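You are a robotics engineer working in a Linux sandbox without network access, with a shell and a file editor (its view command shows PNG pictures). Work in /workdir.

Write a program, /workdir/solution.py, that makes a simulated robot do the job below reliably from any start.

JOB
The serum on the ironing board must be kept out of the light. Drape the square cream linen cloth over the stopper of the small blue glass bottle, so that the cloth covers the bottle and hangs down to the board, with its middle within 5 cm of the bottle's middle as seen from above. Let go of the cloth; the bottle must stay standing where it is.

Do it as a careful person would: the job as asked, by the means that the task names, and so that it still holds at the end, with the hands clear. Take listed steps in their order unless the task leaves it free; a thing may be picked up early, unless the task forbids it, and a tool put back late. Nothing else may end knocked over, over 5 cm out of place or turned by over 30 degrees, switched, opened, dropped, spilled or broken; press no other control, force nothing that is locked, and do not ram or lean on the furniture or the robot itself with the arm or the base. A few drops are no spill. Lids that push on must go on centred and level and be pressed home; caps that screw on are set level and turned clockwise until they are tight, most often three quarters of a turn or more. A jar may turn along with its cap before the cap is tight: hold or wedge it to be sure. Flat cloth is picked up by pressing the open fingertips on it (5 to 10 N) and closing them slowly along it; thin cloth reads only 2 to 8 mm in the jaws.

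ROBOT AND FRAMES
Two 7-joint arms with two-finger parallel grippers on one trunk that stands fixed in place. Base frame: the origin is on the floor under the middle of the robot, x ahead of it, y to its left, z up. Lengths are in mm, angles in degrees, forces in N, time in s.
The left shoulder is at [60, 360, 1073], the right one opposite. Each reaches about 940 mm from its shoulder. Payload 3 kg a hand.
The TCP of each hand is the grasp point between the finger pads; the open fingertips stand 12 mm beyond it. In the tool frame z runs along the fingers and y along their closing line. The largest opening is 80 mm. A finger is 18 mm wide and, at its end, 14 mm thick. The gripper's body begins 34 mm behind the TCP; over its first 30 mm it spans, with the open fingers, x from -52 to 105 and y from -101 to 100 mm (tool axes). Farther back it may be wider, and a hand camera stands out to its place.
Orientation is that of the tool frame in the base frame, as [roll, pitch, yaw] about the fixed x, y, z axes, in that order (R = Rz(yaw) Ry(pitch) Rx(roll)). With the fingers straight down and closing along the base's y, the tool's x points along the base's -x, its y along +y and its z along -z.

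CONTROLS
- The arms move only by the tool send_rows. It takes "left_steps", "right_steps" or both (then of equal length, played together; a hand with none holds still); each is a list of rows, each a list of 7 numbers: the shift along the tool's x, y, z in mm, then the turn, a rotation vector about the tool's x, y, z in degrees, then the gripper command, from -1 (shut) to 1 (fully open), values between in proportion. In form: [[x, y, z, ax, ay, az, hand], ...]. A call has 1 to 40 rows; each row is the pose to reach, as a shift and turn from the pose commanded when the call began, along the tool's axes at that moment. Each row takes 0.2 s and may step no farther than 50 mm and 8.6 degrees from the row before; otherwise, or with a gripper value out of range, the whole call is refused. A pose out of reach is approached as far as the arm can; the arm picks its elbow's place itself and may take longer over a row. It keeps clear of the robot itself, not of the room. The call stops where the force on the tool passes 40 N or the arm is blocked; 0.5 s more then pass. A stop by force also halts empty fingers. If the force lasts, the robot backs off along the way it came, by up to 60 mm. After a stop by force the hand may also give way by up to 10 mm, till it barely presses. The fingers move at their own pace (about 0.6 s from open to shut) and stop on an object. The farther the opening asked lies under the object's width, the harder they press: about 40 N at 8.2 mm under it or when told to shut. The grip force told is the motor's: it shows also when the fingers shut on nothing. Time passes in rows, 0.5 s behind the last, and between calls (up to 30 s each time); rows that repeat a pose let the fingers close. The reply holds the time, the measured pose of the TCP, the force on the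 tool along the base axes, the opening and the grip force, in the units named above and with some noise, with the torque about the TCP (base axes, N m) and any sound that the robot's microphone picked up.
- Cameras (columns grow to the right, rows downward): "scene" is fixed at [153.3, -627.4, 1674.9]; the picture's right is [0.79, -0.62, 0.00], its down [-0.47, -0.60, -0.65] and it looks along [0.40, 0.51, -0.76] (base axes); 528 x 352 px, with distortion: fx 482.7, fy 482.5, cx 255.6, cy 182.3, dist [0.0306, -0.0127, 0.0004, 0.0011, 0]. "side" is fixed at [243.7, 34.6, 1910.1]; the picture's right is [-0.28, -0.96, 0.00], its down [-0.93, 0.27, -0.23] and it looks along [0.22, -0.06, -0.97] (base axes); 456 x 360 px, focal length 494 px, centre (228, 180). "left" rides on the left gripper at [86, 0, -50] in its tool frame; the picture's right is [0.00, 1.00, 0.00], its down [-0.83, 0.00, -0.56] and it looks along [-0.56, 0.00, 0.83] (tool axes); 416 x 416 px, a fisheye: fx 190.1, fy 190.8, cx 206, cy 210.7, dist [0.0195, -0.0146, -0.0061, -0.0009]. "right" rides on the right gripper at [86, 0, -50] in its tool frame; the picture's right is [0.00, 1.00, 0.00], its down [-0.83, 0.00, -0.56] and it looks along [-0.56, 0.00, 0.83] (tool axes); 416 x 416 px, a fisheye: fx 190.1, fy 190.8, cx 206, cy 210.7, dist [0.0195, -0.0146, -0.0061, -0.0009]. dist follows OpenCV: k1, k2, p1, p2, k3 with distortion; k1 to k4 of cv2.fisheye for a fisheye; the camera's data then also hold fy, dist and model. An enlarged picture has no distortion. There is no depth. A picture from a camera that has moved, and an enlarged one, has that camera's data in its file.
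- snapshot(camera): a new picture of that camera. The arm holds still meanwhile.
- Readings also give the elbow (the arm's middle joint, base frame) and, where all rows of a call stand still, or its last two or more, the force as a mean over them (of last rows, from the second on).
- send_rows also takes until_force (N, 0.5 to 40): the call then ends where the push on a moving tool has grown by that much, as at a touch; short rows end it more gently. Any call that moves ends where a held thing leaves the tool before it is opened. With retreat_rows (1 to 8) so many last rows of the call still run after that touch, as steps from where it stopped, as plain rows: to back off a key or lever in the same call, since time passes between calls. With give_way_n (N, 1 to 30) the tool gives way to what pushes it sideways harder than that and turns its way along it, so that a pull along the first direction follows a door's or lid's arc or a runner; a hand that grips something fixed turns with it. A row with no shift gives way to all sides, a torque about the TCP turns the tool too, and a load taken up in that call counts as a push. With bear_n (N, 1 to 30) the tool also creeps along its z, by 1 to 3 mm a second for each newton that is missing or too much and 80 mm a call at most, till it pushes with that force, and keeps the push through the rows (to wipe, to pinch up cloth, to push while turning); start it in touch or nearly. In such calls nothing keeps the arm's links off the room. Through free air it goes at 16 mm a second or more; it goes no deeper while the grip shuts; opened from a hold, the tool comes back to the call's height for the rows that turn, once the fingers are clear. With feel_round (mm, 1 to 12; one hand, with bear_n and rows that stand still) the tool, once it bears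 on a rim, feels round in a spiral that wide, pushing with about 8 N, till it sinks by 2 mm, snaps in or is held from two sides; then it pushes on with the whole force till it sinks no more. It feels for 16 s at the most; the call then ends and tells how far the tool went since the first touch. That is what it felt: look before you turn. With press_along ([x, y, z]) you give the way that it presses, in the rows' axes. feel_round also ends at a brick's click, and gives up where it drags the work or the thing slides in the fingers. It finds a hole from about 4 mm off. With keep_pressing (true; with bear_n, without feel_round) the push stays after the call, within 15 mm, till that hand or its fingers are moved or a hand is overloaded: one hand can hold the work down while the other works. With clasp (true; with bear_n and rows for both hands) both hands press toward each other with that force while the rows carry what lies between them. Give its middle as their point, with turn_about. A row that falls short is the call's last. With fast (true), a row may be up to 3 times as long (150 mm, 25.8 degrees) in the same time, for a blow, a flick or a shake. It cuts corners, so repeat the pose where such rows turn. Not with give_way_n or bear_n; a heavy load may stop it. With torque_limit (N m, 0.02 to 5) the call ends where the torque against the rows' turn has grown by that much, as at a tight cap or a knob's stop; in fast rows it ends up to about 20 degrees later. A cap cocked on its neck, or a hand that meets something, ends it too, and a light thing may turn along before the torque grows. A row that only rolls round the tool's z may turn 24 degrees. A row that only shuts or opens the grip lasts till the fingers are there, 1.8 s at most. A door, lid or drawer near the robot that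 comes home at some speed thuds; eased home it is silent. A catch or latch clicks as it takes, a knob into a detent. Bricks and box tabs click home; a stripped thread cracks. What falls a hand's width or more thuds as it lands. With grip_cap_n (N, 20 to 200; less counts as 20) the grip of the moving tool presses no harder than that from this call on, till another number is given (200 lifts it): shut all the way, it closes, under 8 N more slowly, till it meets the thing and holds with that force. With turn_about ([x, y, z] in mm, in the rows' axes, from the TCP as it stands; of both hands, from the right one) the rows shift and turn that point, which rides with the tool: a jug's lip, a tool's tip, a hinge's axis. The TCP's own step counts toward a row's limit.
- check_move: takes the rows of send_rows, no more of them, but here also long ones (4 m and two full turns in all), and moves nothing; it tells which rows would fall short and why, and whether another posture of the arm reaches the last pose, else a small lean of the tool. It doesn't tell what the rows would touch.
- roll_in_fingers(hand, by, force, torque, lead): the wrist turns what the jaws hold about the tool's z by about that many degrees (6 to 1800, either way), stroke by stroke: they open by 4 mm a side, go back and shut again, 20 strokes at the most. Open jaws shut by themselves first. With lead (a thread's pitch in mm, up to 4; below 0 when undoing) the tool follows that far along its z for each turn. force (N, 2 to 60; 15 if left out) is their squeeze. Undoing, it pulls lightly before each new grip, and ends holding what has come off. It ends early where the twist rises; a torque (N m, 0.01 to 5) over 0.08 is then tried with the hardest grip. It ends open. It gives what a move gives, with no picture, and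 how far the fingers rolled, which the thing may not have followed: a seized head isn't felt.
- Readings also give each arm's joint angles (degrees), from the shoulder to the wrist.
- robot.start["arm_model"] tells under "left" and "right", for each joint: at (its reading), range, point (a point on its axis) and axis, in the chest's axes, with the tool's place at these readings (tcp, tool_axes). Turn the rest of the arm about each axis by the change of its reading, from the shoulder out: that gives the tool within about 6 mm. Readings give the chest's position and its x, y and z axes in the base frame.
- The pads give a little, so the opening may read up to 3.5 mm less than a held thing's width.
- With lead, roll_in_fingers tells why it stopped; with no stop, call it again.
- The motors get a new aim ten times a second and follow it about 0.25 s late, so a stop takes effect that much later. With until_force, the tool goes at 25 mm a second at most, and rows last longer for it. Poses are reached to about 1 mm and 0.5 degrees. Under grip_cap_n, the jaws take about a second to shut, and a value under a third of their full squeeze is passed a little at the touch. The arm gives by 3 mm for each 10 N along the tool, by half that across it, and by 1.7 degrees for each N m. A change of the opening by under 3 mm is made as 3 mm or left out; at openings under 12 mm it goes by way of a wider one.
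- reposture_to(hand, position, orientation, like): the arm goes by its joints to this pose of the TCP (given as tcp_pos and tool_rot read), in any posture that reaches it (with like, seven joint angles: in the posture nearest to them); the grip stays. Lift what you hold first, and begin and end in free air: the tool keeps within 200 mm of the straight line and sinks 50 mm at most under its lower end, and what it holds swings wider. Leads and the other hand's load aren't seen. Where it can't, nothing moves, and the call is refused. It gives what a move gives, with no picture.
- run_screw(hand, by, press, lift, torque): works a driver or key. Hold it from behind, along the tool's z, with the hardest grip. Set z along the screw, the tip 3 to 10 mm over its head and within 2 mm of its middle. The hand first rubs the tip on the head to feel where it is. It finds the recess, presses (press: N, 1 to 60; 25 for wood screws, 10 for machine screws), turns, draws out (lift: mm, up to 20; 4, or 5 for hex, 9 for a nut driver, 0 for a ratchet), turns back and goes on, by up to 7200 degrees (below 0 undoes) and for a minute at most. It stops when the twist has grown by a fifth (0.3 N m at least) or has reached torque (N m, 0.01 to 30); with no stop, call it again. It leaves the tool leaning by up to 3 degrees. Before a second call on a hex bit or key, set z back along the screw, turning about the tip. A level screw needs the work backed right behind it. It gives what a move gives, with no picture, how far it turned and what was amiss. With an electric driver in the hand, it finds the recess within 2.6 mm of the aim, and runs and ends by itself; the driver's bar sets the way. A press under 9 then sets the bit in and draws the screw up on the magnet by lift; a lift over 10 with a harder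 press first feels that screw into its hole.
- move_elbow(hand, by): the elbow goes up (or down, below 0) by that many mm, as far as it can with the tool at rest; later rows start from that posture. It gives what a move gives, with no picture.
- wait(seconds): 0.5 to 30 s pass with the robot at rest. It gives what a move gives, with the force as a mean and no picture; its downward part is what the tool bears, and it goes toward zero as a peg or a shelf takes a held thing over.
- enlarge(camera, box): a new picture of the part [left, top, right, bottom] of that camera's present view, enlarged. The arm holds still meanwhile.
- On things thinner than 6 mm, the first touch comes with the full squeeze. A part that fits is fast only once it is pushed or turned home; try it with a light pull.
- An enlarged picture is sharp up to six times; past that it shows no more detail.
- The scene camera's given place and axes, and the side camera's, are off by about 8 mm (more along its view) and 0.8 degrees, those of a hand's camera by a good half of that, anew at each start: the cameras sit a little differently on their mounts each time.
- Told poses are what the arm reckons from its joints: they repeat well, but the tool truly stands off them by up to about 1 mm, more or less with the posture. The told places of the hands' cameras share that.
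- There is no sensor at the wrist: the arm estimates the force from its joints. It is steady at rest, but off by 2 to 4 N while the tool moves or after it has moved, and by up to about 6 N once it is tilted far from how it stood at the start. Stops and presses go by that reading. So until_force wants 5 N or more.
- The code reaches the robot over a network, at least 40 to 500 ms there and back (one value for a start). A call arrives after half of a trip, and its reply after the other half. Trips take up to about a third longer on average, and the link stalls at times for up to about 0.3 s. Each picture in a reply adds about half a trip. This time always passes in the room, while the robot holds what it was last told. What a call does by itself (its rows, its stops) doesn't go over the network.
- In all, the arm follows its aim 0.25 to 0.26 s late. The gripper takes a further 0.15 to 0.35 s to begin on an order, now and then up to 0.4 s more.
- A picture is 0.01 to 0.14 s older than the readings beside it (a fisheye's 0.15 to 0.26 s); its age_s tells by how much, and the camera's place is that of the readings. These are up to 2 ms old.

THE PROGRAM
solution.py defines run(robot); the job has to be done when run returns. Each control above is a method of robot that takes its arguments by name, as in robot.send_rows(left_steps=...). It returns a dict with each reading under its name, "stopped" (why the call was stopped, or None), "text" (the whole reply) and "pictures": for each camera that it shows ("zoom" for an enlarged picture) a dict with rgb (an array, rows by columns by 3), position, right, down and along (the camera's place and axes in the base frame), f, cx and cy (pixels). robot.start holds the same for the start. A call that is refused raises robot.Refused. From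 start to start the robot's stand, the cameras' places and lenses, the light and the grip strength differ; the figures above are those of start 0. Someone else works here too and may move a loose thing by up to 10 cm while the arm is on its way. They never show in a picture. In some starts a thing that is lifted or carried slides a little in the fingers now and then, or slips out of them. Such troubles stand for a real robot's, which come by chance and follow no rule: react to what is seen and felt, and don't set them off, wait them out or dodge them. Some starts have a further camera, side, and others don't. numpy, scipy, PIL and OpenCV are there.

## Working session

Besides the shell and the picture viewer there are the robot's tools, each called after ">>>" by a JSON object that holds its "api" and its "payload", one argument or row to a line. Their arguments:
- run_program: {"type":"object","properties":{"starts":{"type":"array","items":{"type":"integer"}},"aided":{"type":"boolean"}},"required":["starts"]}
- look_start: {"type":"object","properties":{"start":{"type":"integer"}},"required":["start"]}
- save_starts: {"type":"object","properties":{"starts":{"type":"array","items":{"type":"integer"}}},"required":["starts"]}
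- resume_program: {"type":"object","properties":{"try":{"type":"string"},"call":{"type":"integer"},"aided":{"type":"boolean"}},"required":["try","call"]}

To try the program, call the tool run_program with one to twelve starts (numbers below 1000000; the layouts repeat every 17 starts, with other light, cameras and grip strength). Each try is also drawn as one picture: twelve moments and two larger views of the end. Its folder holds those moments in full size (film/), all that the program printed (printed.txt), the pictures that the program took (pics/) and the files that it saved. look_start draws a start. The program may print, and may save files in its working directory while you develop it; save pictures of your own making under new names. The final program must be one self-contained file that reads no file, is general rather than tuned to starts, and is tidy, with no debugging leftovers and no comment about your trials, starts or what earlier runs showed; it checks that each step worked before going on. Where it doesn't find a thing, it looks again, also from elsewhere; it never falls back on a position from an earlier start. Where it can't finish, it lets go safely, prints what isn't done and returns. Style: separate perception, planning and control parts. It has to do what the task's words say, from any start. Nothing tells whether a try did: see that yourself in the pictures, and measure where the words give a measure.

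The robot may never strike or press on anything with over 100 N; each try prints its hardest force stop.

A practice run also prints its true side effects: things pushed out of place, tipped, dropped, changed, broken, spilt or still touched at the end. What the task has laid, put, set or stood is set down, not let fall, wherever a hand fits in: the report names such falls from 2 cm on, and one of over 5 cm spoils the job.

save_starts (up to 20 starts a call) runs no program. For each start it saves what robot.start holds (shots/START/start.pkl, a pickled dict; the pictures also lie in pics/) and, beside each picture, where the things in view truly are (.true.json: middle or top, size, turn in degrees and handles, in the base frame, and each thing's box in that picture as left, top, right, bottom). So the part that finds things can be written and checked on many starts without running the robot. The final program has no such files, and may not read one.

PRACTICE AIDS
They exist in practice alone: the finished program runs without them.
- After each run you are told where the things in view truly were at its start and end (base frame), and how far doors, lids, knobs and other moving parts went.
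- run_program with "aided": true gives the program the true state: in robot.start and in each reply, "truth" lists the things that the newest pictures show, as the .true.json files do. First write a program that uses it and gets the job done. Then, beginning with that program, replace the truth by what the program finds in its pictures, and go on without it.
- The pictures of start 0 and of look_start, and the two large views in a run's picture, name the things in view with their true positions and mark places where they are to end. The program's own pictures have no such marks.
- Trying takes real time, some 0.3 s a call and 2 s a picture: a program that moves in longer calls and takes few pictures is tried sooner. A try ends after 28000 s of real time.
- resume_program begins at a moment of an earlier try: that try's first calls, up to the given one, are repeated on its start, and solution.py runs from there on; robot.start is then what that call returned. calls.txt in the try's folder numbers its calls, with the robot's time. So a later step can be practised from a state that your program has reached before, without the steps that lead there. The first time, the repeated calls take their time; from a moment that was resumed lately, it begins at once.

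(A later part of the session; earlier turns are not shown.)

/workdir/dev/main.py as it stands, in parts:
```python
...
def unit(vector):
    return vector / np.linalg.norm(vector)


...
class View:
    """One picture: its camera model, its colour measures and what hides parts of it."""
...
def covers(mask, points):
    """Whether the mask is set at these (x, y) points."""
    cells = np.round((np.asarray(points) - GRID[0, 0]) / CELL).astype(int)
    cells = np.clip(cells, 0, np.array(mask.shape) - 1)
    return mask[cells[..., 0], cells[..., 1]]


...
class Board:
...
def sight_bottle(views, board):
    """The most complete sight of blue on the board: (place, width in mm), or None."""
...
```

>>> {"api": "run_program", "payload": {
  "starts": [107,108,109,110,111,112,113,114,115,116,117,118],
  "aided": true
}}

```text
start 107: the program ran to its end; ended at 100 s after 65 calls; force stops 0; side effects: none; picture: runs/008_start107/film.png
truly, at the start (base frame, mm): linen guest cloth middle [580.0, -138.0, 880.0], its own corners [[720.0, -277.0, 880.0], [720.0, 2.0, 880.0], [440.0, 3.0, 880.0], [440.0, -277.0, 880.0]], 100% lying open; ironing board top top [580.0, -137.0, 879.0], turned -90.0 degrees; iron heat dial middle [565.0, 309.0, 939.0], turned to 0.0 degrees (shut 0.0, open 270.0); serum cap middle [540.0, 100.0, 938.0], turned 90.0 degrees; iron middle [580.0, 309.0, 936.0], turned -180.0 degrees; serum bottle middle [540.0, 100.0, 901.0], turned 90.0 degrees; deodorant cap middle [610.0, -430.0, 969.0], turned 90.0 degrees; ironing board middle [580.0, -250.0, 439.0], turned -90.0 degrees; deodorant stick middle [610.0, -430.0, 919.0], turned 90.0 degrees
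truly, at the end (base frame, mm): linen guest cloth middle [564.0, 147.0, 901.0], its own corners [[731.0, 104.0, 880.0], [589.0, 218.0, 880.0], [460.0, 225.0, 891.0], [548.0, 16.0, 880.0]], 56% lying open; ironing board top top [580.0, -137.0, 879.0], turned -90.0 degrees; iron heat dial middle [565.0, 309.0, 939.0], turned to 0.0 degrees (shut 0.0, open 270.0); iron middle [580.0, 309.0, 936.0], turned -180.0 degrees; serum cap middle [540.0, 100.0, 938.0], turned 90.0 degrees; serum bottle middle [540.0, 100.0, 901.0], turned 90.0 degrees; ironing board middle [580.0, -250.0, 439.0], turned -90.0 degrees; deodorant cap middle [610.0, -430.0, 969.0], turned 90.0 degrees; deodorant stick middle [610.0, -430.0, 919.0], turned 90.0 degrees
truly, parts that move: iron heat dial turns from 0 (shut) to 270 (open) degrees: 0 at the start, 0 to 0 on the way, 0 at the end

start 108: the program ran to its end; ended at 61 s after 36 calls; force stops 0; side effects: none; picture: runs/008_start108/film.png
truly, at the start (base frame, mm): linen guest cloth middle [530.0, -88.0, 880.0], its own corners [[670.0, -227.0, 880.0], [670.0, 52.0, 880.0], [390.0, 53.0, 880.0], [390.0, -227.0, 880.0]], 100% lying open; ironing board top top [530.0, -87.0, 879.0], turned -90.0 degrees; serum cap middle [490.0, 150.0, 938.0], turned 90.0 degrees; serum bottle middle [490.0, 150.0, 901.0], turned 90.0 degrees; deodorant cap middle [560.0, -380.0, 969.0], turned 90.0 degrees; iron heat dial middle [515.0, 359.0, 939.0], turned to 0.0 degrees (shut 0.0, open 270.0); deodorant stick middle [560.0, -380.0, 919.0], turned 90.0 degrees; iron middle [530.0, 359.0, 936.0], turned -180.0 degrees; ironing board middle [530.0, -200.0, 439.0], turned -90.0 degrees
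truly, at the end (base frame, mm): linen guest cloth middle [503.0, 165.0, 903.0], its own corners [[659.0, 100.0, 880.0], [471.0, 242.0, 880.0], [411.0, 264.0, 880.0], [408.0, 50.0, 880.0]], 59% lying open; ironing board top top [530.0, -87.0, 879.0], turned -90.0 degrees; iron heat dial middle [515.0, 359.0, 939.0], turned to 0.0 degrees (shut 0.0, open 270.0); serum cap middle [490.0, 150.0, 938.0], turned 90.0 degrees; iron middle [530.0, 359.0, 936.0], turned -180.0 degrees; serum bottle middle [490.0, 150.0, 901.0], turned 90.0 degrees; ironing board middle [530.0, -200.0, 439.0], turned -90.0 degrees; deodorant cap middle [560.0, -380.0, 969.0], turned 90.0 degrees; deodorant stick middle [560.0, -380.0, 919.0], turned 90.0 degrees
truly, parts that move: iron heat dial turns from 0 (shut) to 270 (open) degrees: 0 at the start, 0 to 0 on the way, 0 at the end

start 109: the program ran to its end; ended at 52 s after 36 calls; force stops 0; side effects: none; picture: runs/008_start109/film.png
truly, at the start (base frame, mm): linen guest cloth middle [530.0, -137.0, 880.0], its own corners [[670.0, -277.0, 880.0], [670.0, 3.0, 880.0], [390.0, 3.0, 880.0], [390.0, -277.0, 880.0]], 100% lying open; ironing board top top [530.0, -137.0, 879.0], turned -90.0 degrees; serum cap middle [490.0, 100.0, 938.0], turned 90.0 degrees; serum bottle middle [490.0, 100.0, 901.0], turned 90.0 degrees; iron heat dial middle [515.0, 309.0, 939.0], turned to 0.0 degrees (shut 0.0, open 270.0); deodorant cap middle [560.0, -430.0, 969.0], turned 90.0 degrees; iron middle [530.0, 309.0, 936.0], turned -180.0 degrees; ironing board middle [530.0, -249.0, 439.0], turned -90.0 degrees; deodorant stick middle [560.0, -430.0, 919.0], turned 90.0 degrees
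truly, at the end (base frame, mm): linen guest cloth middle [514.0, 134.0, 905.0], its own corners [[681.0, 95.0, 880.0], [501.0, 203.0, 881.0], [450.0, 190.0, 893.0], [435.0, -1.0, 880.0]], 60% lying open; ironing board top top [530.0, -137.0, 879.0], turned -90.0 degrees; iron heat dial middle [515.0, 309.0, 939.0], turned to 0.0 degrees (shut 0.0, open 270.0); serum cap middle [490.0, 100.0, 938.0], turned 90.0 degrees; iron middle [530.0, 309.0, 936.0], turned -180.0 degrees; serum bottle middle [490.0, 100.0, 901.0], turned 90.0 degrees; ironing board middle [530.0, -249.0, 439.0], turned -90.0 degrees; deodorant cap middle [560.0, -430.0, 969.0], turned 90.0 degrees; deodorant stick middle [560.0, -430.0, 919.0], turned 90.0 degrees
truly, parts that move: iron heat dial turns from 0 (shut) to 270 (open) degrees: 0 at the start, 0 to 0 on the way, 0 at the end

start 110: the program ran to its end; ended at 59 s after 36 calls; force stops 0; side effects: none; picture: runs/008_start110/film.png
truly, at the start (base frame, mm): linen guest cloth middle [580.0, -138.0, 880.0], its own corners [[720.0, -277.0, 880.0], [720.0, 2.0, 880.0], [440.0, 3.0, 880.0], [440.0, -277.0, 880.0]], 100% lying open; ironing board top top [580.0, -137.0, 879.0], turned -90.0 degrees; serum cap middle [540.0, 100.0, 938.0], turned 90.0 degrees; serum bottle middle [540.0, 100.0, 901.0], turned 90.0 degrees; iron heat dial middle [565.0, 309.0, 939.0], turned to 0.0 degrees (shut 0.0, open 270.0); deodorant cap middle [610.0, -430.0, 969.0], turned 90.0 degrees; iron middle [580.0, 309.0, 936.0], turned -180.0 degrees; deodorant stick middle [610.0, -430.0, 919.0], turned 90.0 degrees; ironing board middle [580.0, -250.0, 439.0], turned -90.0 degrees; blouse on a hanger middle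 [610.0, -116.0, 1545.0], turned 91.0 degrees; t-shirt on a hanger middle [673.0, -107.0, 1496.0], turned 89.0 degrees
truly, at the end (base frame, mm): linen guest cloth middle [547.0, 112.0, 903.0], its own corners [[694.0, 22.0, 880.0], [537.0, 188.0, 881.0], [439.0, 183.0, 880.0], [449.0, -8.0, 880.0]], 61% lying open; ironing board top top [580.0, -137.0, 879.0], turned -90.0 degrees; iron heat dial middle [565.0, 309.0, 939.0], turned to 0.0 degrees (shut 0.0, open 270.0); serum cap middle [540.0, 100.0, 938.0], turned 90.0 degrees; serum bottle middle [540.0, 100.0, 901.0], turned 90.0 degrees; iron middle [580.0, 309.0, 936.0], turned -180.0 degrees; ironing board middle [580.0, -250.0, 439.0], turned -90.0 degrees; deodorant cap middle [610.0, -430.0, 969.0], turned 90.0 degrees; deodorant stick middle [610.0, -430.0, 919.0], turned 90.0 degrees
truly, parts that move: iron heat dial turns from 0 (shut) to 270 (open) degrees: 0 at the start, 0 to 0 on the way, 0 at the end

start 111: the program ran to its end; ended at 49 s after 33 calls; force stops 0; side effects: none; picture: runs/008_start111/film.png
truly, at the start (base frame, mm): linen guest cloth middle [530.0, -87.0, 880.0], its own corners [[670.0, -227.0, 880.0], [670.0, 53.0, 880.0], [390.0, 53.0, 880.0], [390.0, -227.0, 880.0]], 100% lying open; ironing board top top [530.0, -87.0, 879.0], turned -90.0 degrees; serum cap middle [490.0, 150.0, 938.0], turned 90.0 degrees; iron heat dial middle [515.0, 359.0, 939.0], turned to 0.0 degrees (shut 0.0, open 270.0); serum bottle middle [490.0, 150.0, 901.0], turned 90.0 degrees; iron middle [530.0, 359.0, 936.0], turned -180.0 degrees; deodorant cap middle [560.0, -380.0, 969.0], turned 90.0 degrees; ironing board middle [530.0, -199.0, 439.0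], turned -90.0 degrees; deodorant stick middle [560.0, -380.0, 919.0], turned 90.0 degrees
truly, at the end (base frame, mm): linen guest cloth middle [501.0, 155.0, 903.0], its own corners [[633.0, 33.0, 880.0], [504.0, 249.0, 880.0], [406.0, 247.0, 880.0], [396.0, 46.0, 880.0]], 61% lying open; ironing board top top [530.0, -87.0, 879.0], turned -90.0 degrees; iron heat dial middle [515.0, 359.0, 939.0], turned to 0.0 degrees (shut 0.0, open 270.0); serum cap middle [490.0, 150.0, 938.0], turned 90.0 degrees; iron middle [530.0, 359.0, 936.0], turned -180.0 degrees; serum bottle middle [490.0, 150.0, 901.0], turned 90.0 degrees; ironing board middle [530.0, -199.0, 439.0], turned -90.0 degrees; deodorant cap middle [560.0, -380.0, 969.0], turned 90.0 degrees; deodorant stick middle [560.0, -380.0, 919.0], turned 90.0 degrees
truly, parts that move: iron heat dial turns from 0 (shut) to 270 (open) degrees: 0 at the start, 0 to 0 on the way, 0 at the end

start 112: the program ran to its end; ended at 48 s after 33 calls; force stops 0; side effects: none; picture: runs/008_start112/film.png
truly, at the start (base frame, mm): linen guest cloth middle [530.0, -138.0, 880.0], its own corners [[670.0, -277.0, 880.0], [670.0, 2.0, 880.0], [390.0, 3.0, 880.0], [390.0, -277.0, 880.0]], 100% lying open; ironing board top top [530.0, -137.0, 879.0], turned -90.0 degrees; serum cap middle [490.0, 100.0, 938.0], turned 90.0 degrees; serum bottle middle [490.0, 100.0, 901.0], turned 90.0 degrees; iron heat dial middle [515.0, 309.0, 939.0], turned to 0.0 degrees (shut 0.0, open 270.0); iron middle [530.0, 309.0, 936.0], turned -180.0 degrees; deodorant cap middle [560.0, -430.0, 969.0], turned 90.0 degrees; deodorant stick middle [560.0, -430.0, 919.0], turned 90.0 degrees; ironing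 board middle [530.0, -250.0, 439.0], turned -90.0 degrees
truly, at the end (base frame, mm): linen guest cloth middle [499.0, 105.0, 901.0], its own corners [[645.0, 8.0, 880.0], [493.0, 189.0, 880.0], [372.0, 184.0, 880.0], [424.0, -23.0, 880.0]], 60% lying open; ironing board top top [530.0, -137.0, 879.0], turned -90.0 degrees; iron heat dial middle [515.0, 309.0, 939.0], turned to 0.0 degrees (shut 0.0, open 270.0); serum cap middle [490.0, 100.0, 938.0], turned 90.0 degrees; iron middle [530.0, 309.0, 936.0], turned -180.0 degrees; serum bottle middle [490.0, 100.0, 901.0], turned 90.0 degrees; ironing board middle [530.0, -250.0, 439.0], turned -90.0 degrees; deodorant cap middle [560.0, -430.0, 969.0], turned 90.0 degrees; deodorant stick middle [560.0, -430.0, 919.0], turned 90.0 degrees
truly, parts that move: iron heat dial turns from 0 (shut) to 270 (open) degrees: 0 at the start, 0 to 0 on the way, 0 at the end

start 113: the program ran to its end; ended at 49 s after 37 calls; force stops 0; side effects: none; picture: runs/008_start113/film.png
truly, at the start (base frame, mm): linen guest cloth middle [580.0, -137.0, 880.0], its own corners [[720.0, -277.0, 880.0], [720.0, 3.0, 880.0], [440.0, 3.0, 880.0], [440.0, -277.0, 880.0]], 100% lying open; ironing board top top [580.0, -137.0, 879.0], turned -90.0 degrees; serum cap middle [540.0, 100.0, 938.0], turned 90.0 degrees; iron heat dial middle [565.0, 309.0, 939.0], turned to 0.0 degrees (shut 0.0, open 270.0); serum bottle middle [540.0, 100.0, 901.0], turned 90.0 degrees; iron middle [580.0, 309.0, 936.0], turned -180.0 degrees; deodorant cap middle [610.0, -430.0, 969.0], turned 90.0 degrees; ironing board middle [580.0, -249.0, 439.0], turned -90.0 degrees; deodorant stick middle [610.0, -430.0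, 919.0], turned 90.0 degrees
truly, at the end (base frame, mm): linen guest cloth middle [559.0, 125.0, 902.0], its own corners [[733.0, 87.0, 880.0], [516.0, 232.0, 881.0], [430.0, 205.0, 880.0], [497.0, -30.0, 880.0]], 65% lying open; ironing board top top [580.0, -137.0, 879.0], turned -90.0 degrees; iron heat dial middle [565.0, 309.0, 939.0], turned to 0.0 degrees (shut 0.0, open 270.0); serum cap middle [540.0, 100.0, 938.0], turned 90.0 degrees; iron middle [580.0, 309.0, 936.0], turned -180.0 degrees; serum bottle middle [540.0, 100.0, 901.0], turned 90.0 degrees; ironing board middle [580.0, -249.0, 439.0], turned -90.0 degrees; deodorant cap middle [610.0, -430.0, 969.0], turned 90.0 degrees; deodorant stick middle [610.0, -430.0, 919.0], turned 90.0 degrees
truly, parts that move: iron heat dial turns from 0 (shut) to 270 (open) degrees: 0 at the start, 0 to 0 on the way, 0 at the end

start 114: the program ran to its end; ended at 48 s after 36 calls; force stops 0; side effects: none; picture: runs/008_start114/film.png
truly, at the start (base frame, mm): linen guest cloth middle [530.0, -88.0, 880.0], its own corners [[670.0, -227.0, 880.0], [670.0, 52.0, 880.0], [390.0, 53.0, 880.0], [390.0, -227.0, 880.0]], 100% lying open; ironing board top top [530.0, -87.0, 879.0], turned -90.0 degrees; iron heat dial middle [515.0, 359.0, 939.0], turned to 0.0 degrees (shut 0.0, open 270.0); serum cap middle [490.0, 150.0, 938.0], turned 90.0 degrees; serum bottle middle [490.0, 150.0, 901.0], turned 90.0 degrees; iron middle [530.0, 359.0, 936.0], turned -180.0 degrees; deodorant cap middle [560.0, -380.0, 969.0], turned 90.0 degrees; deodorant stick middle [560.0, -380.0, 919.0], turned 90.0 degrees; ironing board middle [530.0, -200.0, 439.0], turned -90.0 degrees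; t-shirt on a hanger middle [623.0, -57.0, 1496.0], turned 89.0 degrees; blouse on a hanger middle [560.0, -66.0, 1545.0], turned 91.0 degrees; shirt on a hanger middle [771.0, -51.0, 1465.0], turned 88.0 degrees; blouse on a hanger middle [665.0, -66.0, 1545.0], turned 88.0 degrees
truly, at the end (base frame, mm): linen guest cloth middle [505.0, 156.0, 900.0], its own corners [[666.0, 90.0, 880.0], [469.0, 251.0, 880.0], [404.0, 240.0, 880.0], [412.0, 46.0, 880.0]], 58% lying open; ironing board top top [530.0, -87.0, 879.0], turned -90.0 degrees; iron heat dial middle [515.0, 359.0, 939.0], turned to 0.0 degrees (shut 0.0, open 270.0); serum cap middle [490.0, 150.0, 938.0], turned 90.0 degrees; iron middle [530.0, 359.0, 936.0], turned -180.0 degrees; serum bottle middle [490.0, 150.0, 901.0], turned 90.0 degrees; ironing board middle [530.0, -200.0, 439.0], turned -90.0 degrees; deodorant cap middle [560.0, -380.0, 969.0], turned 90.0 degrees; deodorant stick middle [560.0, -380.0, 919.0], turned 90.0 degrees
truly, parts that move: iron heat dial turns from 0 (shut) to 270 (open) degrees: 0 at the start, 0 to 0 on the way, 0 at the end

start 115: the program ran to its end; ended at 61 s after 37 calls; force stops 0; side effects: none; picture: runs/008_start115/film.png
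truly, at the start (base frame, mm): linen guest cloth middle [530.0, -138.0, 880.0], its own corners [[670.0, -277.0, 880.0], [670.0, 2.0, 880.0], [390.0, 3.0, 880.0], [390.0, -277.0, 880.0]], 100% lying open; ironing board top top [530.0, -137.0, 879.0], turned -90.0 degrees; iron heat dial middle [515.0, 309.0, 939.0], turned to 0.0 degrees (shut 0.0, open 270.0); serum cap middle [490.0, 100.0, 938.0], turned 90.0 degrees; iron middle [530.0, 309.0, 936.0], turned -180.0 degrees; deodorant cap middle [560.0, -430.0, 969.0], turned 90.0 degrees; serum bottle middle [490.0, 100.0, 901.0], turned 90.0 degrees; deodorant stick middle [560.0, -430.0, 919.0], turned 90.0 degrees; ironing board middle [530.0, -250.0, 439.0], turned -90.0 degrees; iron plug middle [938.0, 309.0, 920.0], turned -90.0 degrees
truly, at the end (base frame, mm): linen guest cloth middle [505.0, 114.0, 908.0], its own corners [[653.0, 32.0, 880.0], [485.0, 232.0, 883.0], [399.0, 199.0, 880.0], [438.0, -27.0, 880.0]], 58% lying open; ironing board top top [530.0, -137.0, 879.0], turned -90.0 degrees; iron heat dial middle [515.0, 309.0, 939.0], turned to 0.0 degrees (shut 0.0, open 270.0); serum cap middle [490.0, 100.0, 938.0], turned 90.0 degrees; iron middle [530.0, 309.0, 936.0], turned -180.0 degrees; serum bottle middle [490.0, 100.0, 901.0], turned 90.0 degrees; ironing board middle [530.0, -250.0, 439.0], turned -90.0 degrees; deodorant cap middle [560.0, -430.0, 969.0], turned 90.0 degrees; deodorant stick middle [560.0, -430.0, 919.0], turned 90.0 degrees
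truly, parts that move: iron heat dial turns from 0 (shut) to 270 (open) degrees: 0 at the start, 0 to 0 on the way, 0 at the end

start 116: the program ran to its end; ended at 54 s after 43 calls; force stops 0; side effects: none; picture: runs/008_start116/film.png
truly, at the start (base frame, mm): linen guest cloth middle [580.0, -137.0, 880.0], its own corners [[720.0, -277.0, 880.0], [720.0, 3.0, 880.0], [440.0, 3.0, 880.0], [440.0, -277.0, 880.0]], 100% lying open; ironing board top top [580.0, -137.0, 879.0], turned -90.0 degrees; serum cap middle [540.0, 100.0, 938.0], turned 90.0 degrees; serum bottle middle [540.0, 100.0, 901.0], turned 90.0 degrees; iron heat dial middle [565.0, 309.0, 939.0], turned to 0.0 degrees (shut 0.0, open 270.0); deodorant cap middle [610.0, -430.0, 969.0], turned 90.0 degrees; iron middle [580.0, 309.0, 936.0], turned -180.0 degrees; deodorant stick middle [610.0, -430.0, 919.0], turned 90.0 degrees; ironing board middle [580.0, -249.0, 439.0], turned -90.0 degrees; t-shirt on a hanger middle [673.0, -107.0, 1496.0], turned 89.0 degrees; blouse on a hanger middle [610.0, -116.0, 1545.0], turned 91.0 degrees; shirt on a hanger middle [821.0, -100.0, 1465.0], turned 88.0 degrees
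truly, at the end (base frame, mm): linen guest cloth middle [579.0, 155.0, 899.0], its own corners [[732.0, 79.0, 880.0], [604.0, 264.0, 855.0], [502.0, 212.0, 880.0], [511.0, 5.0, 916.0]], 61% lying open; ironing board top top [580.0, -137.0, 879.0], turned -90.0 degrees; serum cap middle [540.0, 100.0, 938.0], turned 90.0 degrees; serum bottle middle [540.0, 100.0, 901.0], turned 90.0 degrees; iron heat dial middle [565.0, 309.0, 939.0], turned to 0.0 degrees (shut 0.0, open 270.0); iron middle [580.0, 309.0, 936.0], turned -180.0 degrees; ironing board middle [580.0, -249.0, 439.0], turned -90.0 degrees
truly, parts that move: iron heat dial turns from 0 (shut) to 270 (open) degrees: 0 at the start, 0 to 0 on the way, 0 at the end

start 117: the program ran to its end; ended at 50 s after 36 calls; force stops 0; side effects: none; picture: runs/008_start117/film.png
truly, at the start (base frame, mm): linen guest cloth middle [530.0, -137.0, 880.0], its own corners [[670.0, -277.0, 880.0], [670.0, 3.0, 880.0], [390.0, 3.0, 880.0], [390.0, -277.0, 880.0]], 100% lying open; ironing board top top [530.0, -137.0, 879.0], turned -90.0 degrees; serum cap middle [490.0, 100.0, 938.0], turned 90.0 degrees; serum bottle middle [490.0, 100.0, 901.0], turned 90.0 degrees; iron heat dial middle [515.0, 309.0, 939.0], turned to 0.0 degrees (shut 0.0, open 270.0); iron middle [530.0, 309.0, 936.0], turned -180.0 degrees; deodorant cap middle [560.0, -430.0, 969.0], turned 90.0 degrees; deodorant stick middle [560.0, -430.0, 919.0], turned 90.0 degrees; ironing board middle [530.0, -249.0, 439.0], turned -90.0 degrees; blouse on a hanger middle [560.0, -116.0, 1545.0], turned 91.0 degrees; t-shirt on a hanger middle [623.0, -107.0, 1496.0], turned 89.0 degrees
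truly, at the end (base frame, mm): linen guest cloth middle [493.0, 128.0, 906.0], its own corners [[647.0, 88.0, 880.0], [428.0, 194.0, 880.0], [390.0, 221.0, 880.0], [448.0, -22.0, 880.0]], 52% lying open; ironing board top top [530.0, -137.0, 879.0], turned -90.0 degrees; iron heat dial middle [515.0, 309.0, 939.0], turned to 0.0 degrees (shut 0.0, open 270.0); serum cap middle [490.0, 100.0, 938.0], turned 90.0 degrees; iron middle [530.0, 309.0, 936.0], turned -180.0 degrees; serum bottle middle [490.0, 100.0, 901.0], turned 90.0 degrees; ironing board middle [530.0, -249.0, 439.0], turned -90.0 degrees; deodorant cap middle [560.0, -430.0, 969.0], turned 90.0 degrees; deodorant stick middle [560.0, -430.0, 919.0], turned 90.0 degrees
truly, parts that move: iron heat dial turns from 0 (shut) to 270 (open) degrees: 0 at the start, 0 to 0 on the way, 0 at the end

start 118: the program ran to its end; ended at 52 s after 36 calls; force stops 0; side effects: none; picture: runs/008_start118/film.png
truly, at the start (base frame, mm): linen guest cloth middle [580.0, -138.0, 880.0], its own corners [[720.0, -277.0, 880.0], [720.0, 2.0, 880.0], [440.0, 3.0, 880.0], [440.0, -277.0, 880.0]], 100% lying open; ironing board top top [580.0, -137.0, 879.0], turned -90.0 degrees; iron heat dial middle [565.0, 309.0, 939.0], turned to 0.0 degrees (shut 0.0, open 270.0); serum cap middle [540.0, 100.0, 938.0], turned 90.0 degrees; iron middle [580.0, 309.0, 936.0], turned -180.0 degrees; deodorant cap middle [610.0, -430.0, 969.0], turned 90.0 degrees; serum bottle middle [540.0, 100.0, 901.0], turned 90.0 degrees; ironing board middle [580.0, -250.0, 439.0], turned -90.0 degrees; deodorant stick middle [610.0, -430.0, 919.0], turned 90.0 degrees
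truly, at the end (base frame, mm): linen guest cloth middle [541.0, 109.0, 905.0], its own corners [[690.0, 26.0, 880.0], [511.0, 185.0, 880.0], [426.0, 210.0, 880.0], [451.0, -27.0, 880.0]], 61% lying open; ironing board top top [580.0, -137.0, 879.0], turned -90.0 degrees; iron heat dial middle [565.0, 309.0, 939.0], turned to 0.0 degrees (shut 0.0, open 270.0); serum cap middle [540.0, 100.0, 938.0], turned 90.0 degrees; serum bottle middle [540.0, 100.0, 901.0], turned 90.0 degrees; iron middle [580.0, 309.0, 936.0], turned -180.0 degrees; ironing board middle [580.0, -250.0, 439.0], turned -90.0 degrees; deodorant cap middle [610.0, -430.0, 969.0], turned 90.0 degrees; deodorant stick middle [610.0, -430.0, 919.0], turned 90.0 degrees
truly, parts that move: iron heat dial turns from 0 (shut) to 270 (open) degrees: 0 at the start, 0 to 0 on the way, 0 at the end
```

```bash
cd /workdir; python3 dev/res.py 008
```

```text
107 [139.3, 59.9, 59.8, 0.4]
   #6 R a0.96  d(g152@-185 e[0, -7]) d(g35@-84 e[-3, -12]) d(g-1@-48 e[-3, -14]) laid z127 CHK pk16.0 sNone m[18, -14] TRUE[23, 51] top80 op0.56 tr[85, -38]
   #32 R a0.46 ['the cloth does not rest on the stopper'] <TA: the right hand fell short of its goal. t49> CHK pk14.0 sNone m[17, -15] TRUE[23, 51] top80 op0.56 tr[85, -38]
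   #41 R a0.45 ['the cloth does not rest on the stopper'] <TA: the cloth or the bottle has moved. t64> CHK pk20.0 sNone m[20, -14] TRUE[24, 47] top77 op0.56 tr[100, -40]
   #51 R a0.44 ['the cloth does not rest on the stopper'] <TA: the right hand fell short of its goal. t80> CHK pkNone sNone m[19, -14] TRUE[24, 47] top77 op0.56 tr[100, -40] <Done t89> blue[0, 0]
108 [138.3, 62.5, 58.9, 0.8]
   #5 R a0.98  d(g108@-150 e[2, 0]) d(g38@-92 e[0, -3]) d(g0@-53 e[0, -3]) laid z70 CHK pk78.0 sNone m[17, -19] TRUE[13, 15] top76 op0.59 tr[44, -75] <Done t47> blue[0, 0]
109 [110.7, 68.8, 61.5, 0.8]
   #5 R a0.95  d(g145@-161 e[1, 3]) d(g46@-65 e[1, 5]) d(g-3@-18 e[-1, 6]) laid z71 CHK pk52.0 sNone m[28, -6] TRUE[24, 34] top79 op0.60 tr[68, -53] <Done t41> blue[0, 0]
110 [116.6, 73.6, 52.0, 0.6]
   #5 R a0.98  d(g121@-137 e[-2, 1]) d(g43@-66 e[-4, -2]) d(g-5@-22 e[-4, -3]) laid z63 CHK pk74.0 sNone m[13, -2] TRUE[7, 12] top75 op0.61 tr[32, -93] <Done t47> blue[0, 0]
111 [133.2, 72.0, 53.5, 0.3]
   #5 R a0.97  d(g96@-137 e[-6, -3]) d(g49@-90 e[-6, -5]) d(g-1@-41 e[-4, -6]) laid z64 CHK pk58.0 sNone m[18, -7] TRUE[11, 5] top76 op0.61 tr[24, -110] <Done t40> CRASH {'msg': ' 30)]})\n    ~~~~~~~~~~~^^^^^^^^^^^^^^^^^^^^^^^^^^^^^^^^^^^^^^^^^^^^^^^^^^^^^^^^^^^^^^^^^^^^^^^^^^^^^^^^^^^^^^^^^^^^^^^^^^^^^^^^^^^^^^^^^^^^^\n  File "solution.py", line 564, in move\n    raise Trouble(f"the {hand} hand fell short of its goal")\n<run_path>.Trouble: the right hand fell short of its goal\n'}
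112 [130.2, 71.2, 57.0, 0.4]
   #5 R a0.98  d(g104@-140 e[-2, 11]) d(g48@-86 e[-4, 11]) d(g-4@-38 e[-5, 11]) laid z68 CHK pk68.0 sNone m[32, -9] TRUE[9, 5] top75 op0.60 tr[44, -108] <Done t39> CRASH {'msg': ' 30)]})\n    ~~~~~~~~~~~^^^^^^^^^^^^^^^^^^^^^^^^^^^^^^^^^^^^^^^^^^^^^^^^^^^^^^^^^^^^^^^^^^^^^^^^^^^^^^^^^^^^^^^^^^^^^^^^^^^^^^^^^^^^^^^^^^^^^\n  File "solution.py", line 564, in move\n    raise Trouble(f"the {hand} hand fell short of its goal")\n<run_path>.Trouble: the right hand fell short of its goal\n'}
113 [117.5, 75.2, 60.1, 0.7]
   #6 R a0.97  d(g121@-135 e[-4, 1]) d(g41@-64 e[-5, 1]) d(g-1@-21 e[-3, 4]) laid z71 CHK pk68.0 sNone m[40, 4] TRUE[19, 25] top75 op0.65 tr[75, -72] <Done t40> blue[0, 0]
114 [129.6, 64.1, 53.2, 0.5]
   #5 R a0.95  d(g107@-138 e[-6, -4]) d(g42@-80 e[-6, -6]) d(g-3@-38 e[-6, -8]) laid z64 CHK pk68.0 sNone m[24, -16] TRUE[15, 6] top77 op0.58 tr[49, -82] <Done t38> blue[0, 0]
115 [127.5, 66.0, 62.4, 0.4]
   #6 R a0.97  d(g91@-135 e[-4, -4]) d(g40@-97 e[-1, -3]) d(g4@-68 e[-7, -5]) laid z74 CHK pk58.0 sNone m[14, -15] TRUE[15, 14] top78 op0.58 tr[56, -98] <Done t48> blue[0, 0]
116 [135.0, 68.8, 61.4, 0.4]
   #5 R a0.93  d(g144@-182 e[-10, 3]) d(g36@-89 e[-11, 4]) d(g1@-52 e[-10, 4]) laid z128 CHK pk40.0 s4 m[34, 1] TRUE[39, 55] top88 op0.61 tr[82, -58]
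   #31 R a0.39 ['a part of the bottle is uncovered', 'the cloth does not rest on the stopper'] <TA: the right hand fell short of its goal. t45> <TA: the right hand fell short of its goal. t46> <TA: the right hand fell short of its goal. t47> <TA: the right hand fell short of its goal. t48> <TA: the right hand fell short of its goal. t48> <TA: the right hand fell short of its goal. t49> <TA: the right hand fell short of its goal. t50> <TA: the right hand fell short of its goal. t51> <TA: the right hand fell short of its goal. t51> <TA: the right hand fell short of its goal. t52> <Not done: a part of the bottle is uncovered; the cloth does not rest o t52> CRASH {'msg': '                                ~~~~~~~~~~^^\n  File "solution.py", line 653, in withdraw\n    self.arms.move(paths)\n    ~~~~~~~~~~~~~~^^^^^^^\n  File "solution.py", line 564, in move\n    raise Trouble(f"the {hand} hand fell short of its goal")\n<run_path>.Trouble: the right hand fell short of its goal\n'}
117 [122.4, 78.2, 61.6, 0.7]
   #5 R a0.97  d(g124@-150 e[6, -2]) d(g41@-76 e[7, -2]) d(g0@-35 e[5, -4]) laid z73 CHK pk72.0 sNone m[17, -14] TRUE[3, 28] top77 op0.52 tr[58, -67] <Done t38> blue[0, 0]
118 [130.5, 76.3, 62.0, 0.4]
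   #5 R a0.97  d(g111@-133 e[-5, -1]) d(g40@-72 e[-6, -6]) d(g2@-31 e[-6, -10]) laid z73 CHK pk58.0 sNone m[4, -8] TRUE[1, 9] top76 op0.61 tr[30, -100] <Done t41> blue[0, 0]
```

```bash
cd /workdir; cat > dev/ld.py <<'E'
import sys,pickle,numpy as np,cv2,glob
sys.path.insert(0,'dev'); import main as M
def load(d):
    P=pickle.load(open(d+'/shots.pkl','rb'))
    for s in P['shots']:
        s['pic']['rgb']=cv2.imdecode(s['pic']['rgb'],1)
    P['board']=M.Board(**P['board'])
    return P
def view(s): return M.View(s['cam'],s['pic'],s['readings'])
r=lambda a:np.round(a).astype(int).tolist()
E
cat > /tmp/t.py <<'E'
import sys; sys.path.insert(0,'dev')
from ld import *
for st in (107,116,109):
    P=load(f'runs/008_start{st}'); B=P['board']; print(st,'final',r(P['bottle']),'z',r(B.z),'iron',r(B.iron),r([B.near,B.far]))
    for s in P['shots'][:14]:
        v=view(s); sg=M.sight_bottle([v],B)
        print('  ',s['n'],s['cam'],r(v.origin),sg and (r(sg[0]),r(sg[1])), s['truth']['serum bottle']['centre'])
E
python3 /tmp/t.py; grep drag runs/008_start107/log.txt | head -1 | cut -c1-600;  grep drag runs/008_start116/log.txt | head -1| cut -c1-600
```

```text
107 final [571, 146] z 881 iron 255 [390, 775]
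   2 right [416, -314, 1227] ([537, 78], 40) [540.0, 100.0, 901.0]
   3 left [417, 153, 1228] ([539, 95], 36) [540.0, 100.0, 901.0]
   5 right [417, -310, 1222] ([537, 79], 40) [540.0, 100.0, 901.0]
   6 left [417, 154, 1222] ([540, 95], 36) [540.0, 100.0, 901.0]
   8 left [485, -52, 970] ([529, 56], 19) [540.0, 100.0, 901.0]
   9 right [417, -310, 1222] ([537, 82], 37) [540.0, 100.0, 901.0]
   15 right [417, -310, 1222] None [540.0, 100.0, 901.0]
   16 left [443, -39, 1071] ([571, 146], 15) [540.0, 100.0, 901.0]
   18 right [417, -310, 1222] None [540.0, 100.0, 901.0]
   19 left [465, 67, 1066] None [540.0, 100.0, 901.0]
   21 right [417, -310, 1222] None [540.0, 100.0, 901.0]
   22 left [470, 92, 1055] None [540.0, 100.0, 901.0]
   27 right [417, -310, 1222] None [540.0, 100.0, 901.0]
   28 left [417, 155, 1224] None [540.0, 100.0, 901.0]
116 final [575, 143] z 881 iron 255 [385, 768]
   2 right [410, -305, 1238] ([528, 98], 38) [540.0, 100.0, 901.0]
   3 left [411, 160, 1238] ([545, 100], 36) [540.0, 100.0, 901.0]
   4 right [410, -305, 1237] ([529, 98], 39) [540.0, 100.0, 901.0]
   5 left [411, 160, 1238] ([545, 100], 36) [540.0, 100.0, 901.0]
   7 left [480, -40, 982] ([556, 120], 27) [540.0, 100.0, 901.0]
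   8 right [410, -305, 1237] ([538, 131], 20) [540.0, 100.0, 901.0]
   14 right [410, -305, 1237] None [540.0, 100.0, 901.0]
   15 left [446, -39, 1071] ([575, 143], 18) [540.0, 100.0, 901.0]
   17 right [410, -305, 1237] None [540.0, 100.0, 901.0]
   18 left [464, 64, 1060] None [540.0, 100.0, 901.0]
   20 right [410, -305, 1237] None [540.0, 100.0, 901.0]
   21 left [470, 92, 1054] None [540.0, 100.0, 901.0]
   26 right [410, -305, 1237] None [540.0, 100.0, 901.0]
   27 left [411, 162, 1236] None [540.0, 100.0, 901.0]
109 final [505, 122] z 881 iron 260 [340, 712]
   2 right [357, -303, 1235] ([488, 98], 41) [490.0, 100.0, 901.0]
   3 left [358, 161, 1236] ([487, 100], 36) [490.0, 100.0, 901.0]
   4 right [357, -302, 1235] ([489, 100], 40) [490.0, 100.0, 901.0]
   5 left [358, 161, 1236] ([487, 100], 36) [490.0, 100.0, 901.0]
   7 left [430, -40, 978] ([477, 67], 25) [490.0, 100.0, 901.0]
   8 right [358, -302, 1235] ([494, 124], 27) [490.0, 100.0, 901.0]
   14 right [358, -303, 1235] None [490.0, 100.0, 901.0]
   15 left [388, -38, 1072] ([505, 122], 32) [490.0, 100.0, 901.0]
   17 right [358, -302, 1235] None [490.0, 100.0, 901.0]
   18 left [404, 55, 1064] None [490.0, 100.0, 901.0]
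   20 right [358, -302, 1235] None [490.0, 100.0, 901.0]
   21 left [406, 83, 1054] None [490.0, 100.0, 901.0]
   26 right [358, -302, 1235] None [490.0, 100.0, 901.0]
   27 left [362, 161, 1233] None [490.0, 100.0, 901.0]
{"tag": "drag", "n": 16, "t": 22.3, "w": [1.8, 80.1], "cloth": {"name": "linen guest cloth", "centre": [550.0, -58.0, 949.0], "corners": [[438.0, 11.0, 1025.0], [422.0, -142.0, 880.0], [699.0, -134.0, 880.0], [654.0, -13.0, 920.0]], "top_z": 1044.0, "own_corners": [[699.0, -134.0, 880.0], [551.0, 6.0, 925.0], [467.0, 31.0, 987.0], [422.0, -142.0, 880.0]], "lies_open": 0.55}, "tb": [540.0, 100.0, 901.0], "trailing": [560.0, -145.0], "bottle": [571.28, 146.15], "gap": 152.05245046575462, "along": -185.923324753316}
{"tag": "drag", "n": 15, "t": 19.5, "w": [1.8, 80.1], "cloth": {"name": "linen guest cloth", "centre": [556.0, -64.0, 947.0], "corners": [[462.0, 20.0, 1016.0], [428.0, -133.0, 880.0], [696.0, -143.0, 880.0], [629.0, 21.0, 933.0]], "top_z": 1044.0, "own_corners": [[696.0, -143.0, 880.0], [563.0, 7.0, 914.0], [490.0, 19.0, 972.0], [428.0, -133.0, 880.0]], "lies_open": 0.53}, "tb": [540.0, 100.0, 901.0], "trailing": [552.5, -135.0], "bottle": [574.56, 143.47], "gap": 144.36765750751323, "along": -182.5527032078637}
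```

View /workdir/runs/008_start116/film.png

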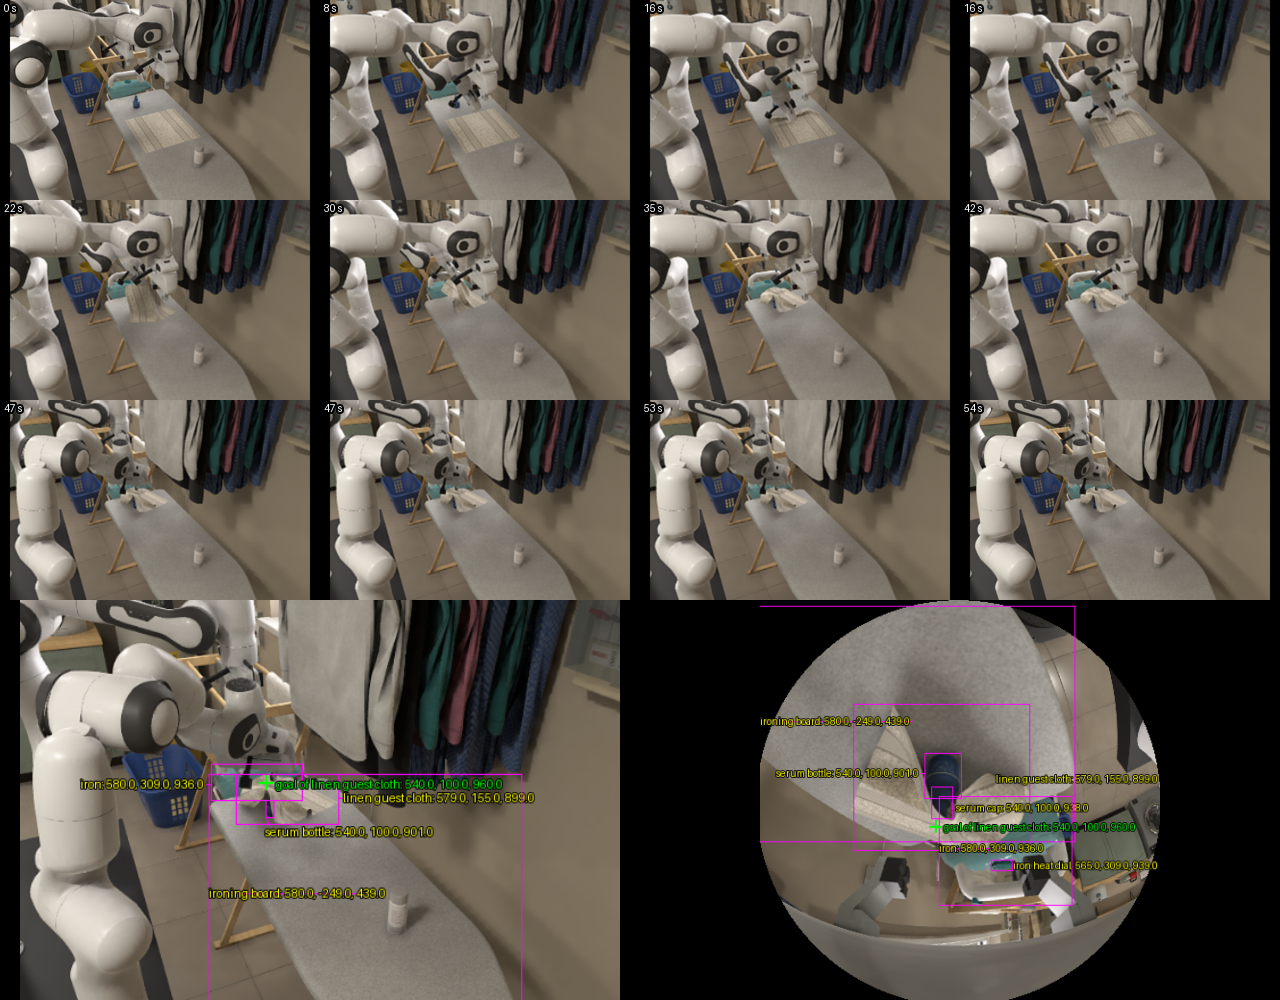

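```bash
cd /workdir; cat > /tmp/t.py <<'E'
import sys; sys.path.insert(0,'dev')
from ld import *
P=load(f'runs/008_start107')
for s in P['shots']:
    R=s['readings']; print(s['n'],s['cam'],r(R['right_tcp_pos']),r(R['right_tool_rot']),r(R['right_joint angles']),r(R['right_elbow']),'|',r(R['left_tcp_pos']),r(R['left_elbow']))
d=pickle.load(open('shots/107/start.pkl','rb')); print(d['arm_model']['right'])
E
python3 /tmp/t.py | cut -c1-1500 | tail -22
```

```text
22 left [503, -310, 1172] [180, 0, -180] [10, -21, -3, 126, -1, 75, 8] [27, -371, 1398] | [569, 97, 1048] [118, 323, 1392]
27 right [503, -310, 1172] [180, 0, -180] [10, -21, -3, 126, -1, 75, 8] [26, -371, 1398] | [502, 154, 1172] [61, 346, 1399]
28 left [503, -310, 1172] [180, 0, -180] [10, -21, -3, 126, -1, 75, 8] [26, -371, 1398] | [502, 154, 1172] [61, 346, 1399]
30 left [503, -310, 1172] [180, 0, -180] [10, -21, -3, 126, -1, 75, 7] [26, -371, 1398] | [503, 103, 1171] [82, 335, 1398]
32 left [503, -310, 1172] [180, 0, -180] [10, -21, -3, 126, -1, 75, 8] [27, -371, 1398] | [495, 280, 1105] [7, 396, 1393]
36 right [504, -311, 1171] [180, 0, -180] [-22, -23, 24, 126, 9, 76, -2] [23, -309, 1394] | [502, 153, 1171] [61, 344, 1399]
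37 left [504, -311, 1171] [180, 0, -180] [-22, -23, 24, 126, 9, 76, -2] [23, -309, 1394] | [502, 153, 1171] [61, 344, 1399]
39 left [504, -311, 1171] [-180, 0, -180] [-22, -23, 24, 126, 9, 76, -2] [23, -309, 1394] | [502, 103, 1172] [81, 333, 1398]
41 left [504, -311, 1171] [-180, 0, -180] [-22, -23, 24, 126, 9, 76, -2] [23, -309, 1394] | [494, 279, 1105] [7, 393, 1393]
43 left [504, -311, 1171] [-180, 0, -180] [-22, -23, 24, 126, 9, 76, -2] [23, -309, 1394] | [506, 141, 952] [121, 320, 1391]
44 right [504, -311, 1171] [-180, 0, -180] [-22, -23, 24, 126, 9, 76, -2] [23, -309, 1394] | [506, 141, 952] [121, 320, 1391]
46 right [504, -311, 1171] [-180, 0, -180] [-22, -23, 24, 126, 9, 76, -2] [23, -309, 1394] | [503, 152, 1172] [58, 331, 1398]
47 left [504, -311, 1171] [-180, 0, -180] [-22, -23, 24, 126, 9, 76, -2] [23, -309, 1394] | [503, 152, 1172] [58, 331, 1398]
49 left [504, -311, 1171] [-180, 0, -180] [-22, -23, 24, 126, 9, 76, -2] [23, -309, 1394] | [503, 104, 1171] [76, 325, 1397]
51 left [504, -310, 1171] [-180, 0, -180] [-22, -23, 24, 125, 9, 76, -2] [23, -309, 1394] | [493, 279, 1105] [2, 373, 1394]
55 right [501, -310, 1173] [-180, 0, 180] [-21, -24, 24, 126, 9, 76, -2] [20, -309, 1393] | [503, 153, 1171] [58, 331, 1398]
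56 left [501, -310, 1173] [-180, 0, 180] [-21, -24, 24, 126, 9, 76, -2] [20, -309, 1393] | [503, 153, 1171] [58, 331, 1398]
58 left [501, -310, 1172] [-180, 0, 180] [-21, -23, 24, 126, 9, 76, -2] [20, -308, 1393] | [503, 104, 1172] [77, 325, 1397]
60 left [501, -310, 1172] [-180, 0, 180] [-21, -23, 24, 126, 9, 76, -2] [20, -309, 1393] | [494, 278, 1103] [4, 369, 1395]
63 left [481, -22, 982] [180, 30, -118] [14, -1, 27, 142, 47, 15, -63] [118, -307, 1390] | [437, 280, 1011] [-36, 411, 1381]
64 right [481, -22, 982] [180, 30, -118] [14, -1, 27, 142, 47, 15, -63] [118, -307, 1390] | [437, 280, 1011] [-36, 411, 1381]
{'at': [16.42, -24.93, 6.11, 135.57, 2.8, 69.22, 20.91], 'range': [[-164.0, 164.0], [-99.0, 99.0], [-164.0, 164.0], [6.0, 174.0], [-164.0, 164.0], [-33.0, 179.0], [-209.0, 119.0]], 'point': [[60.0, -360.0, 0.0], [60.0, -360.0, 0.0], [-67.7, -397.6, 286.6], [1.1, -368.2, 321.1], [362.3, -225.5, 262.2], [362.3, -225.5, 262.2], [444.5, -193.9, 155.2]], 'axis': [[0.0, 0.0, 1.0], [-0.2826, 0.9592, 0.0], [-0.4043, -0.1191, 0.9069], [-0.3735, 0.9265, -0.0448], [0.8732, 0.3349, -0.3542], [-0.3578, 0.9338, 0.0008], [0.0003, 0.0009, -1.0]], 'slides': [False, False, False, False, False, False, False], 'tcp': [444.5, -193.8, 55.2], 'tool_axes': [[-1.0, -0.001, -0.0003], [-0.001, 1.0, 0.0009], [0.0003, 0.0009, -1.0]]}
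```

```bash
cd /workdir; cat > /tmp/t.py <<'E'
import sys; sys.path.insert(0,'dev')
from ld import *
def patches(v,least=4):
    n,lab=cv2.connectedComponents(v.blue.astype(np.uint8))
    out=[]
    for i in range(1,n):
        px=np.argwhere(lab==i)[:,::-1]
        if len(px)>=least: out.append(v.rays(px))
    return out
def hit(v,rays,z): return v.origin[:2]+rays[...,:2]*((z-v.origin[2])/rays[...,2:])
for d in sorted(glob.glob('runs/008_*')):
    P=load(d); B=P['board']; o=d[-3:]+' '
    for s in P['shots'][2:10]:
        v=view(s); T=np.array(s['truth']['serum bottle']['centre'][:2])
        for rays in patches(v):
            m=M.unit(rays.mean(0))
            if rays[:,2].max()>-0.05: continue
            mid=hit(v,m,B.z+30); size=np.sqrt(len(rays))/v.focal[0]*np.linalg.norm(np.r_[mid,B.z+30]-v.origin)
            if not M.covers(B.top,mid) or size>75: continue
            top=rays[np.argsort(rays[:,2])[-max(1,len(rays)//40):]].mean(0); e=hit(v,top,B.z+74); e=e-6*M.unit(e-v.origin[:2])
            dist=np.min([np.linalg.norm(hit(v,rays,B.z+h)-T,axis=1)-(19 if h<50 else 10) for h in range(0,75,4)],axis=0)
            o+=' %s%d:s%d c%s t%s o%d'%(s['cam'][0],s['n'],size,r(mid-T),r(e-T),np.percentile(dist,90))
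    print(o.replace(', ',','))
E
python3 /tmp/t.py
```

```text
107  r5:s39 c[-3,-21] t[-5,-30] o0 l6:s36 c[0,-5] t[-3,-2] o-1 l8:s18 c[-12,-43] t[-42,-124] o-4 l8:s5 c[17,3] t[-39,-117] o-2 r9:s37 c[-3,-18] t[-6,-29] o-2 l16:s15 c[31,46] t[-1,-2] o-4
108  r4:s41 c[1,-5] t[0,-12] o-4 l5:s35 c[3,-4] t[1,-2] o-2 l7:s24 c[-10,-37] t[-38,-104] o0 l7:s20 c[13,8] t[-23,-75] o0 r8:s26 c[7,20] t[-1,-8] o-5 r8:s5 c[-2,-39] t[-18,-93] o-5 l15:s38 c[12,9] t[1,-7] o0
109  r4:s39 c[-1,0] t[-3,-9] o-5 l5:s35 c[-3,0] t[-5,2] o-3 l7:s25 c[-13,-32] t[-41,-100] o-3 l7:s22 c[12,14] t[-25,-70] o-2 r8:s10 c[-5,-32] t[-19,-85] o-7 r8:s27 c[4,24] t[-4,-6] o-5 l15:s31 c[15,23] t[-1,-3] o-3
110  r4:s39 c[-3,-9] t[-5,-17] o-5 l5:s35 c[-1,-6] t[-4,-4] o0 l7:s24 c[-16,-40] t[-44,-109] o-1 l7:s22 c[9,6] t[-28,-78] o-2 r8:s29 c[2,11] t[-5,-15] o-7 l15:s30 c[17,19] t[-3,-8] o-3
111  r4:s40 c[-5,-12] t[-7,-20] o-4 l5:s34 c[-6,-3] t[-9,-1] o0 l7:s22 c[-17,-45] t[-49,-119] o0 l7:s17 c[7,-2] t[-38,-99] o-2 r8:s30 c[-2,5] t[-6,-19] o-6 l15:s27 c[14,18] t[-5,-10] o-5 l18:s11 c[28,24] t[-5,-9] o-3
112  r4:s40 c[-5,2] t[-7,-4] o-1 l5:s35 c[-4,1] t[-7,2] o-3 l7:s24 c[-19,-33] t[-45,-97] o0 l7:s22 c[3,11] t[-29,-68] o-6 r8:s19 c[-10,-26] t[-19,-68] o-7 r8:s21 c[5,39] t[-7,-1] o-1 l15:s23 c[16,33] t[-8,-1] o-1
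113  r5:s39 c[-4,-10] t[-6,-19] o-4 l6:s35 c[4,0] t[1,1] o-3 l8:s23 c[-10,-35] t[-38,-108] o-2 l8:s12 c[12,3] t[-33,-100] o0 r9:s29 c[0,10] t[-5,-16] o-6 l16:s43 c[3,1] t[-1,-4] o-3
114  r4:s39 c[-6,-13] t[-8,-21] o-3 l5:s35 c[6,1] t[3,3] o-1 l7:s23 c[-8,-34] t[-39,-112] o-1 l7:s11 c[18,8] t[-34,-105] o0 r8:s29 c[-3,5] t[-6,-20] o-6 l15:s21 c[29,40] t[3,2] o0
115  r5:s38 c[-5,-8] t[-7,-18] o-4 l6:s33 c[0,-5] t[-4,-2] o-2 l8:s22 c[-13,-47] t[-42,-107] o6 l8:s30 c[12,2] t[-18,-63] o3 r9:s9 c[-8,-39] t[-23,-89] o-9 r9:s26 c[-1,14] t[-8,-15] o-5 r15:s22 c[3,25] t[-8,-13] o-5 l16:s40 c[3,-14] t[-2,-21] o4 l19:s40 c[4,-10] t[-1,-17] o3
116  r4:s38 c[-11,-2] t[-14,-12] o1 l5:s36 c[5,0] t[3,1] o-2 l7:s25 c[-10,-31] t[-41,-94] o-1 l7:s27 c[16,20] t[-20,-59] o0 r8:s19 c[-15,-28] t[-24,-69] o-2 r8:s19 c[-2,31] t[-12,-10] o0 l15:s17 c[35,44] t[3,-1] o0
117  r4:s41 c[6,0] t[5,-6] o0 l5:s36 c[5,-1] t[2,0] o-2 l7:s21 c[-6,-29] t[-30,-100] o-5 l7:s9 c[21,18] t[-24,-88] o-3 r8:s32 c[10,14] t[5,-6] o-1
118  r4:s37 c[-6,-18] t[-8,-29] o-3 l5:s34 c[-6,0] t[-10,2] o-2 l7:s20 c[-19,-47] t[-50,-121] o0 l7:s10 c[2,-13] t[-46,-116] o-4 r8:s29 c[-2,-2] t[-9,-27] o-7 l15:s4 c[27,46] t[-10,-7] o-4
```

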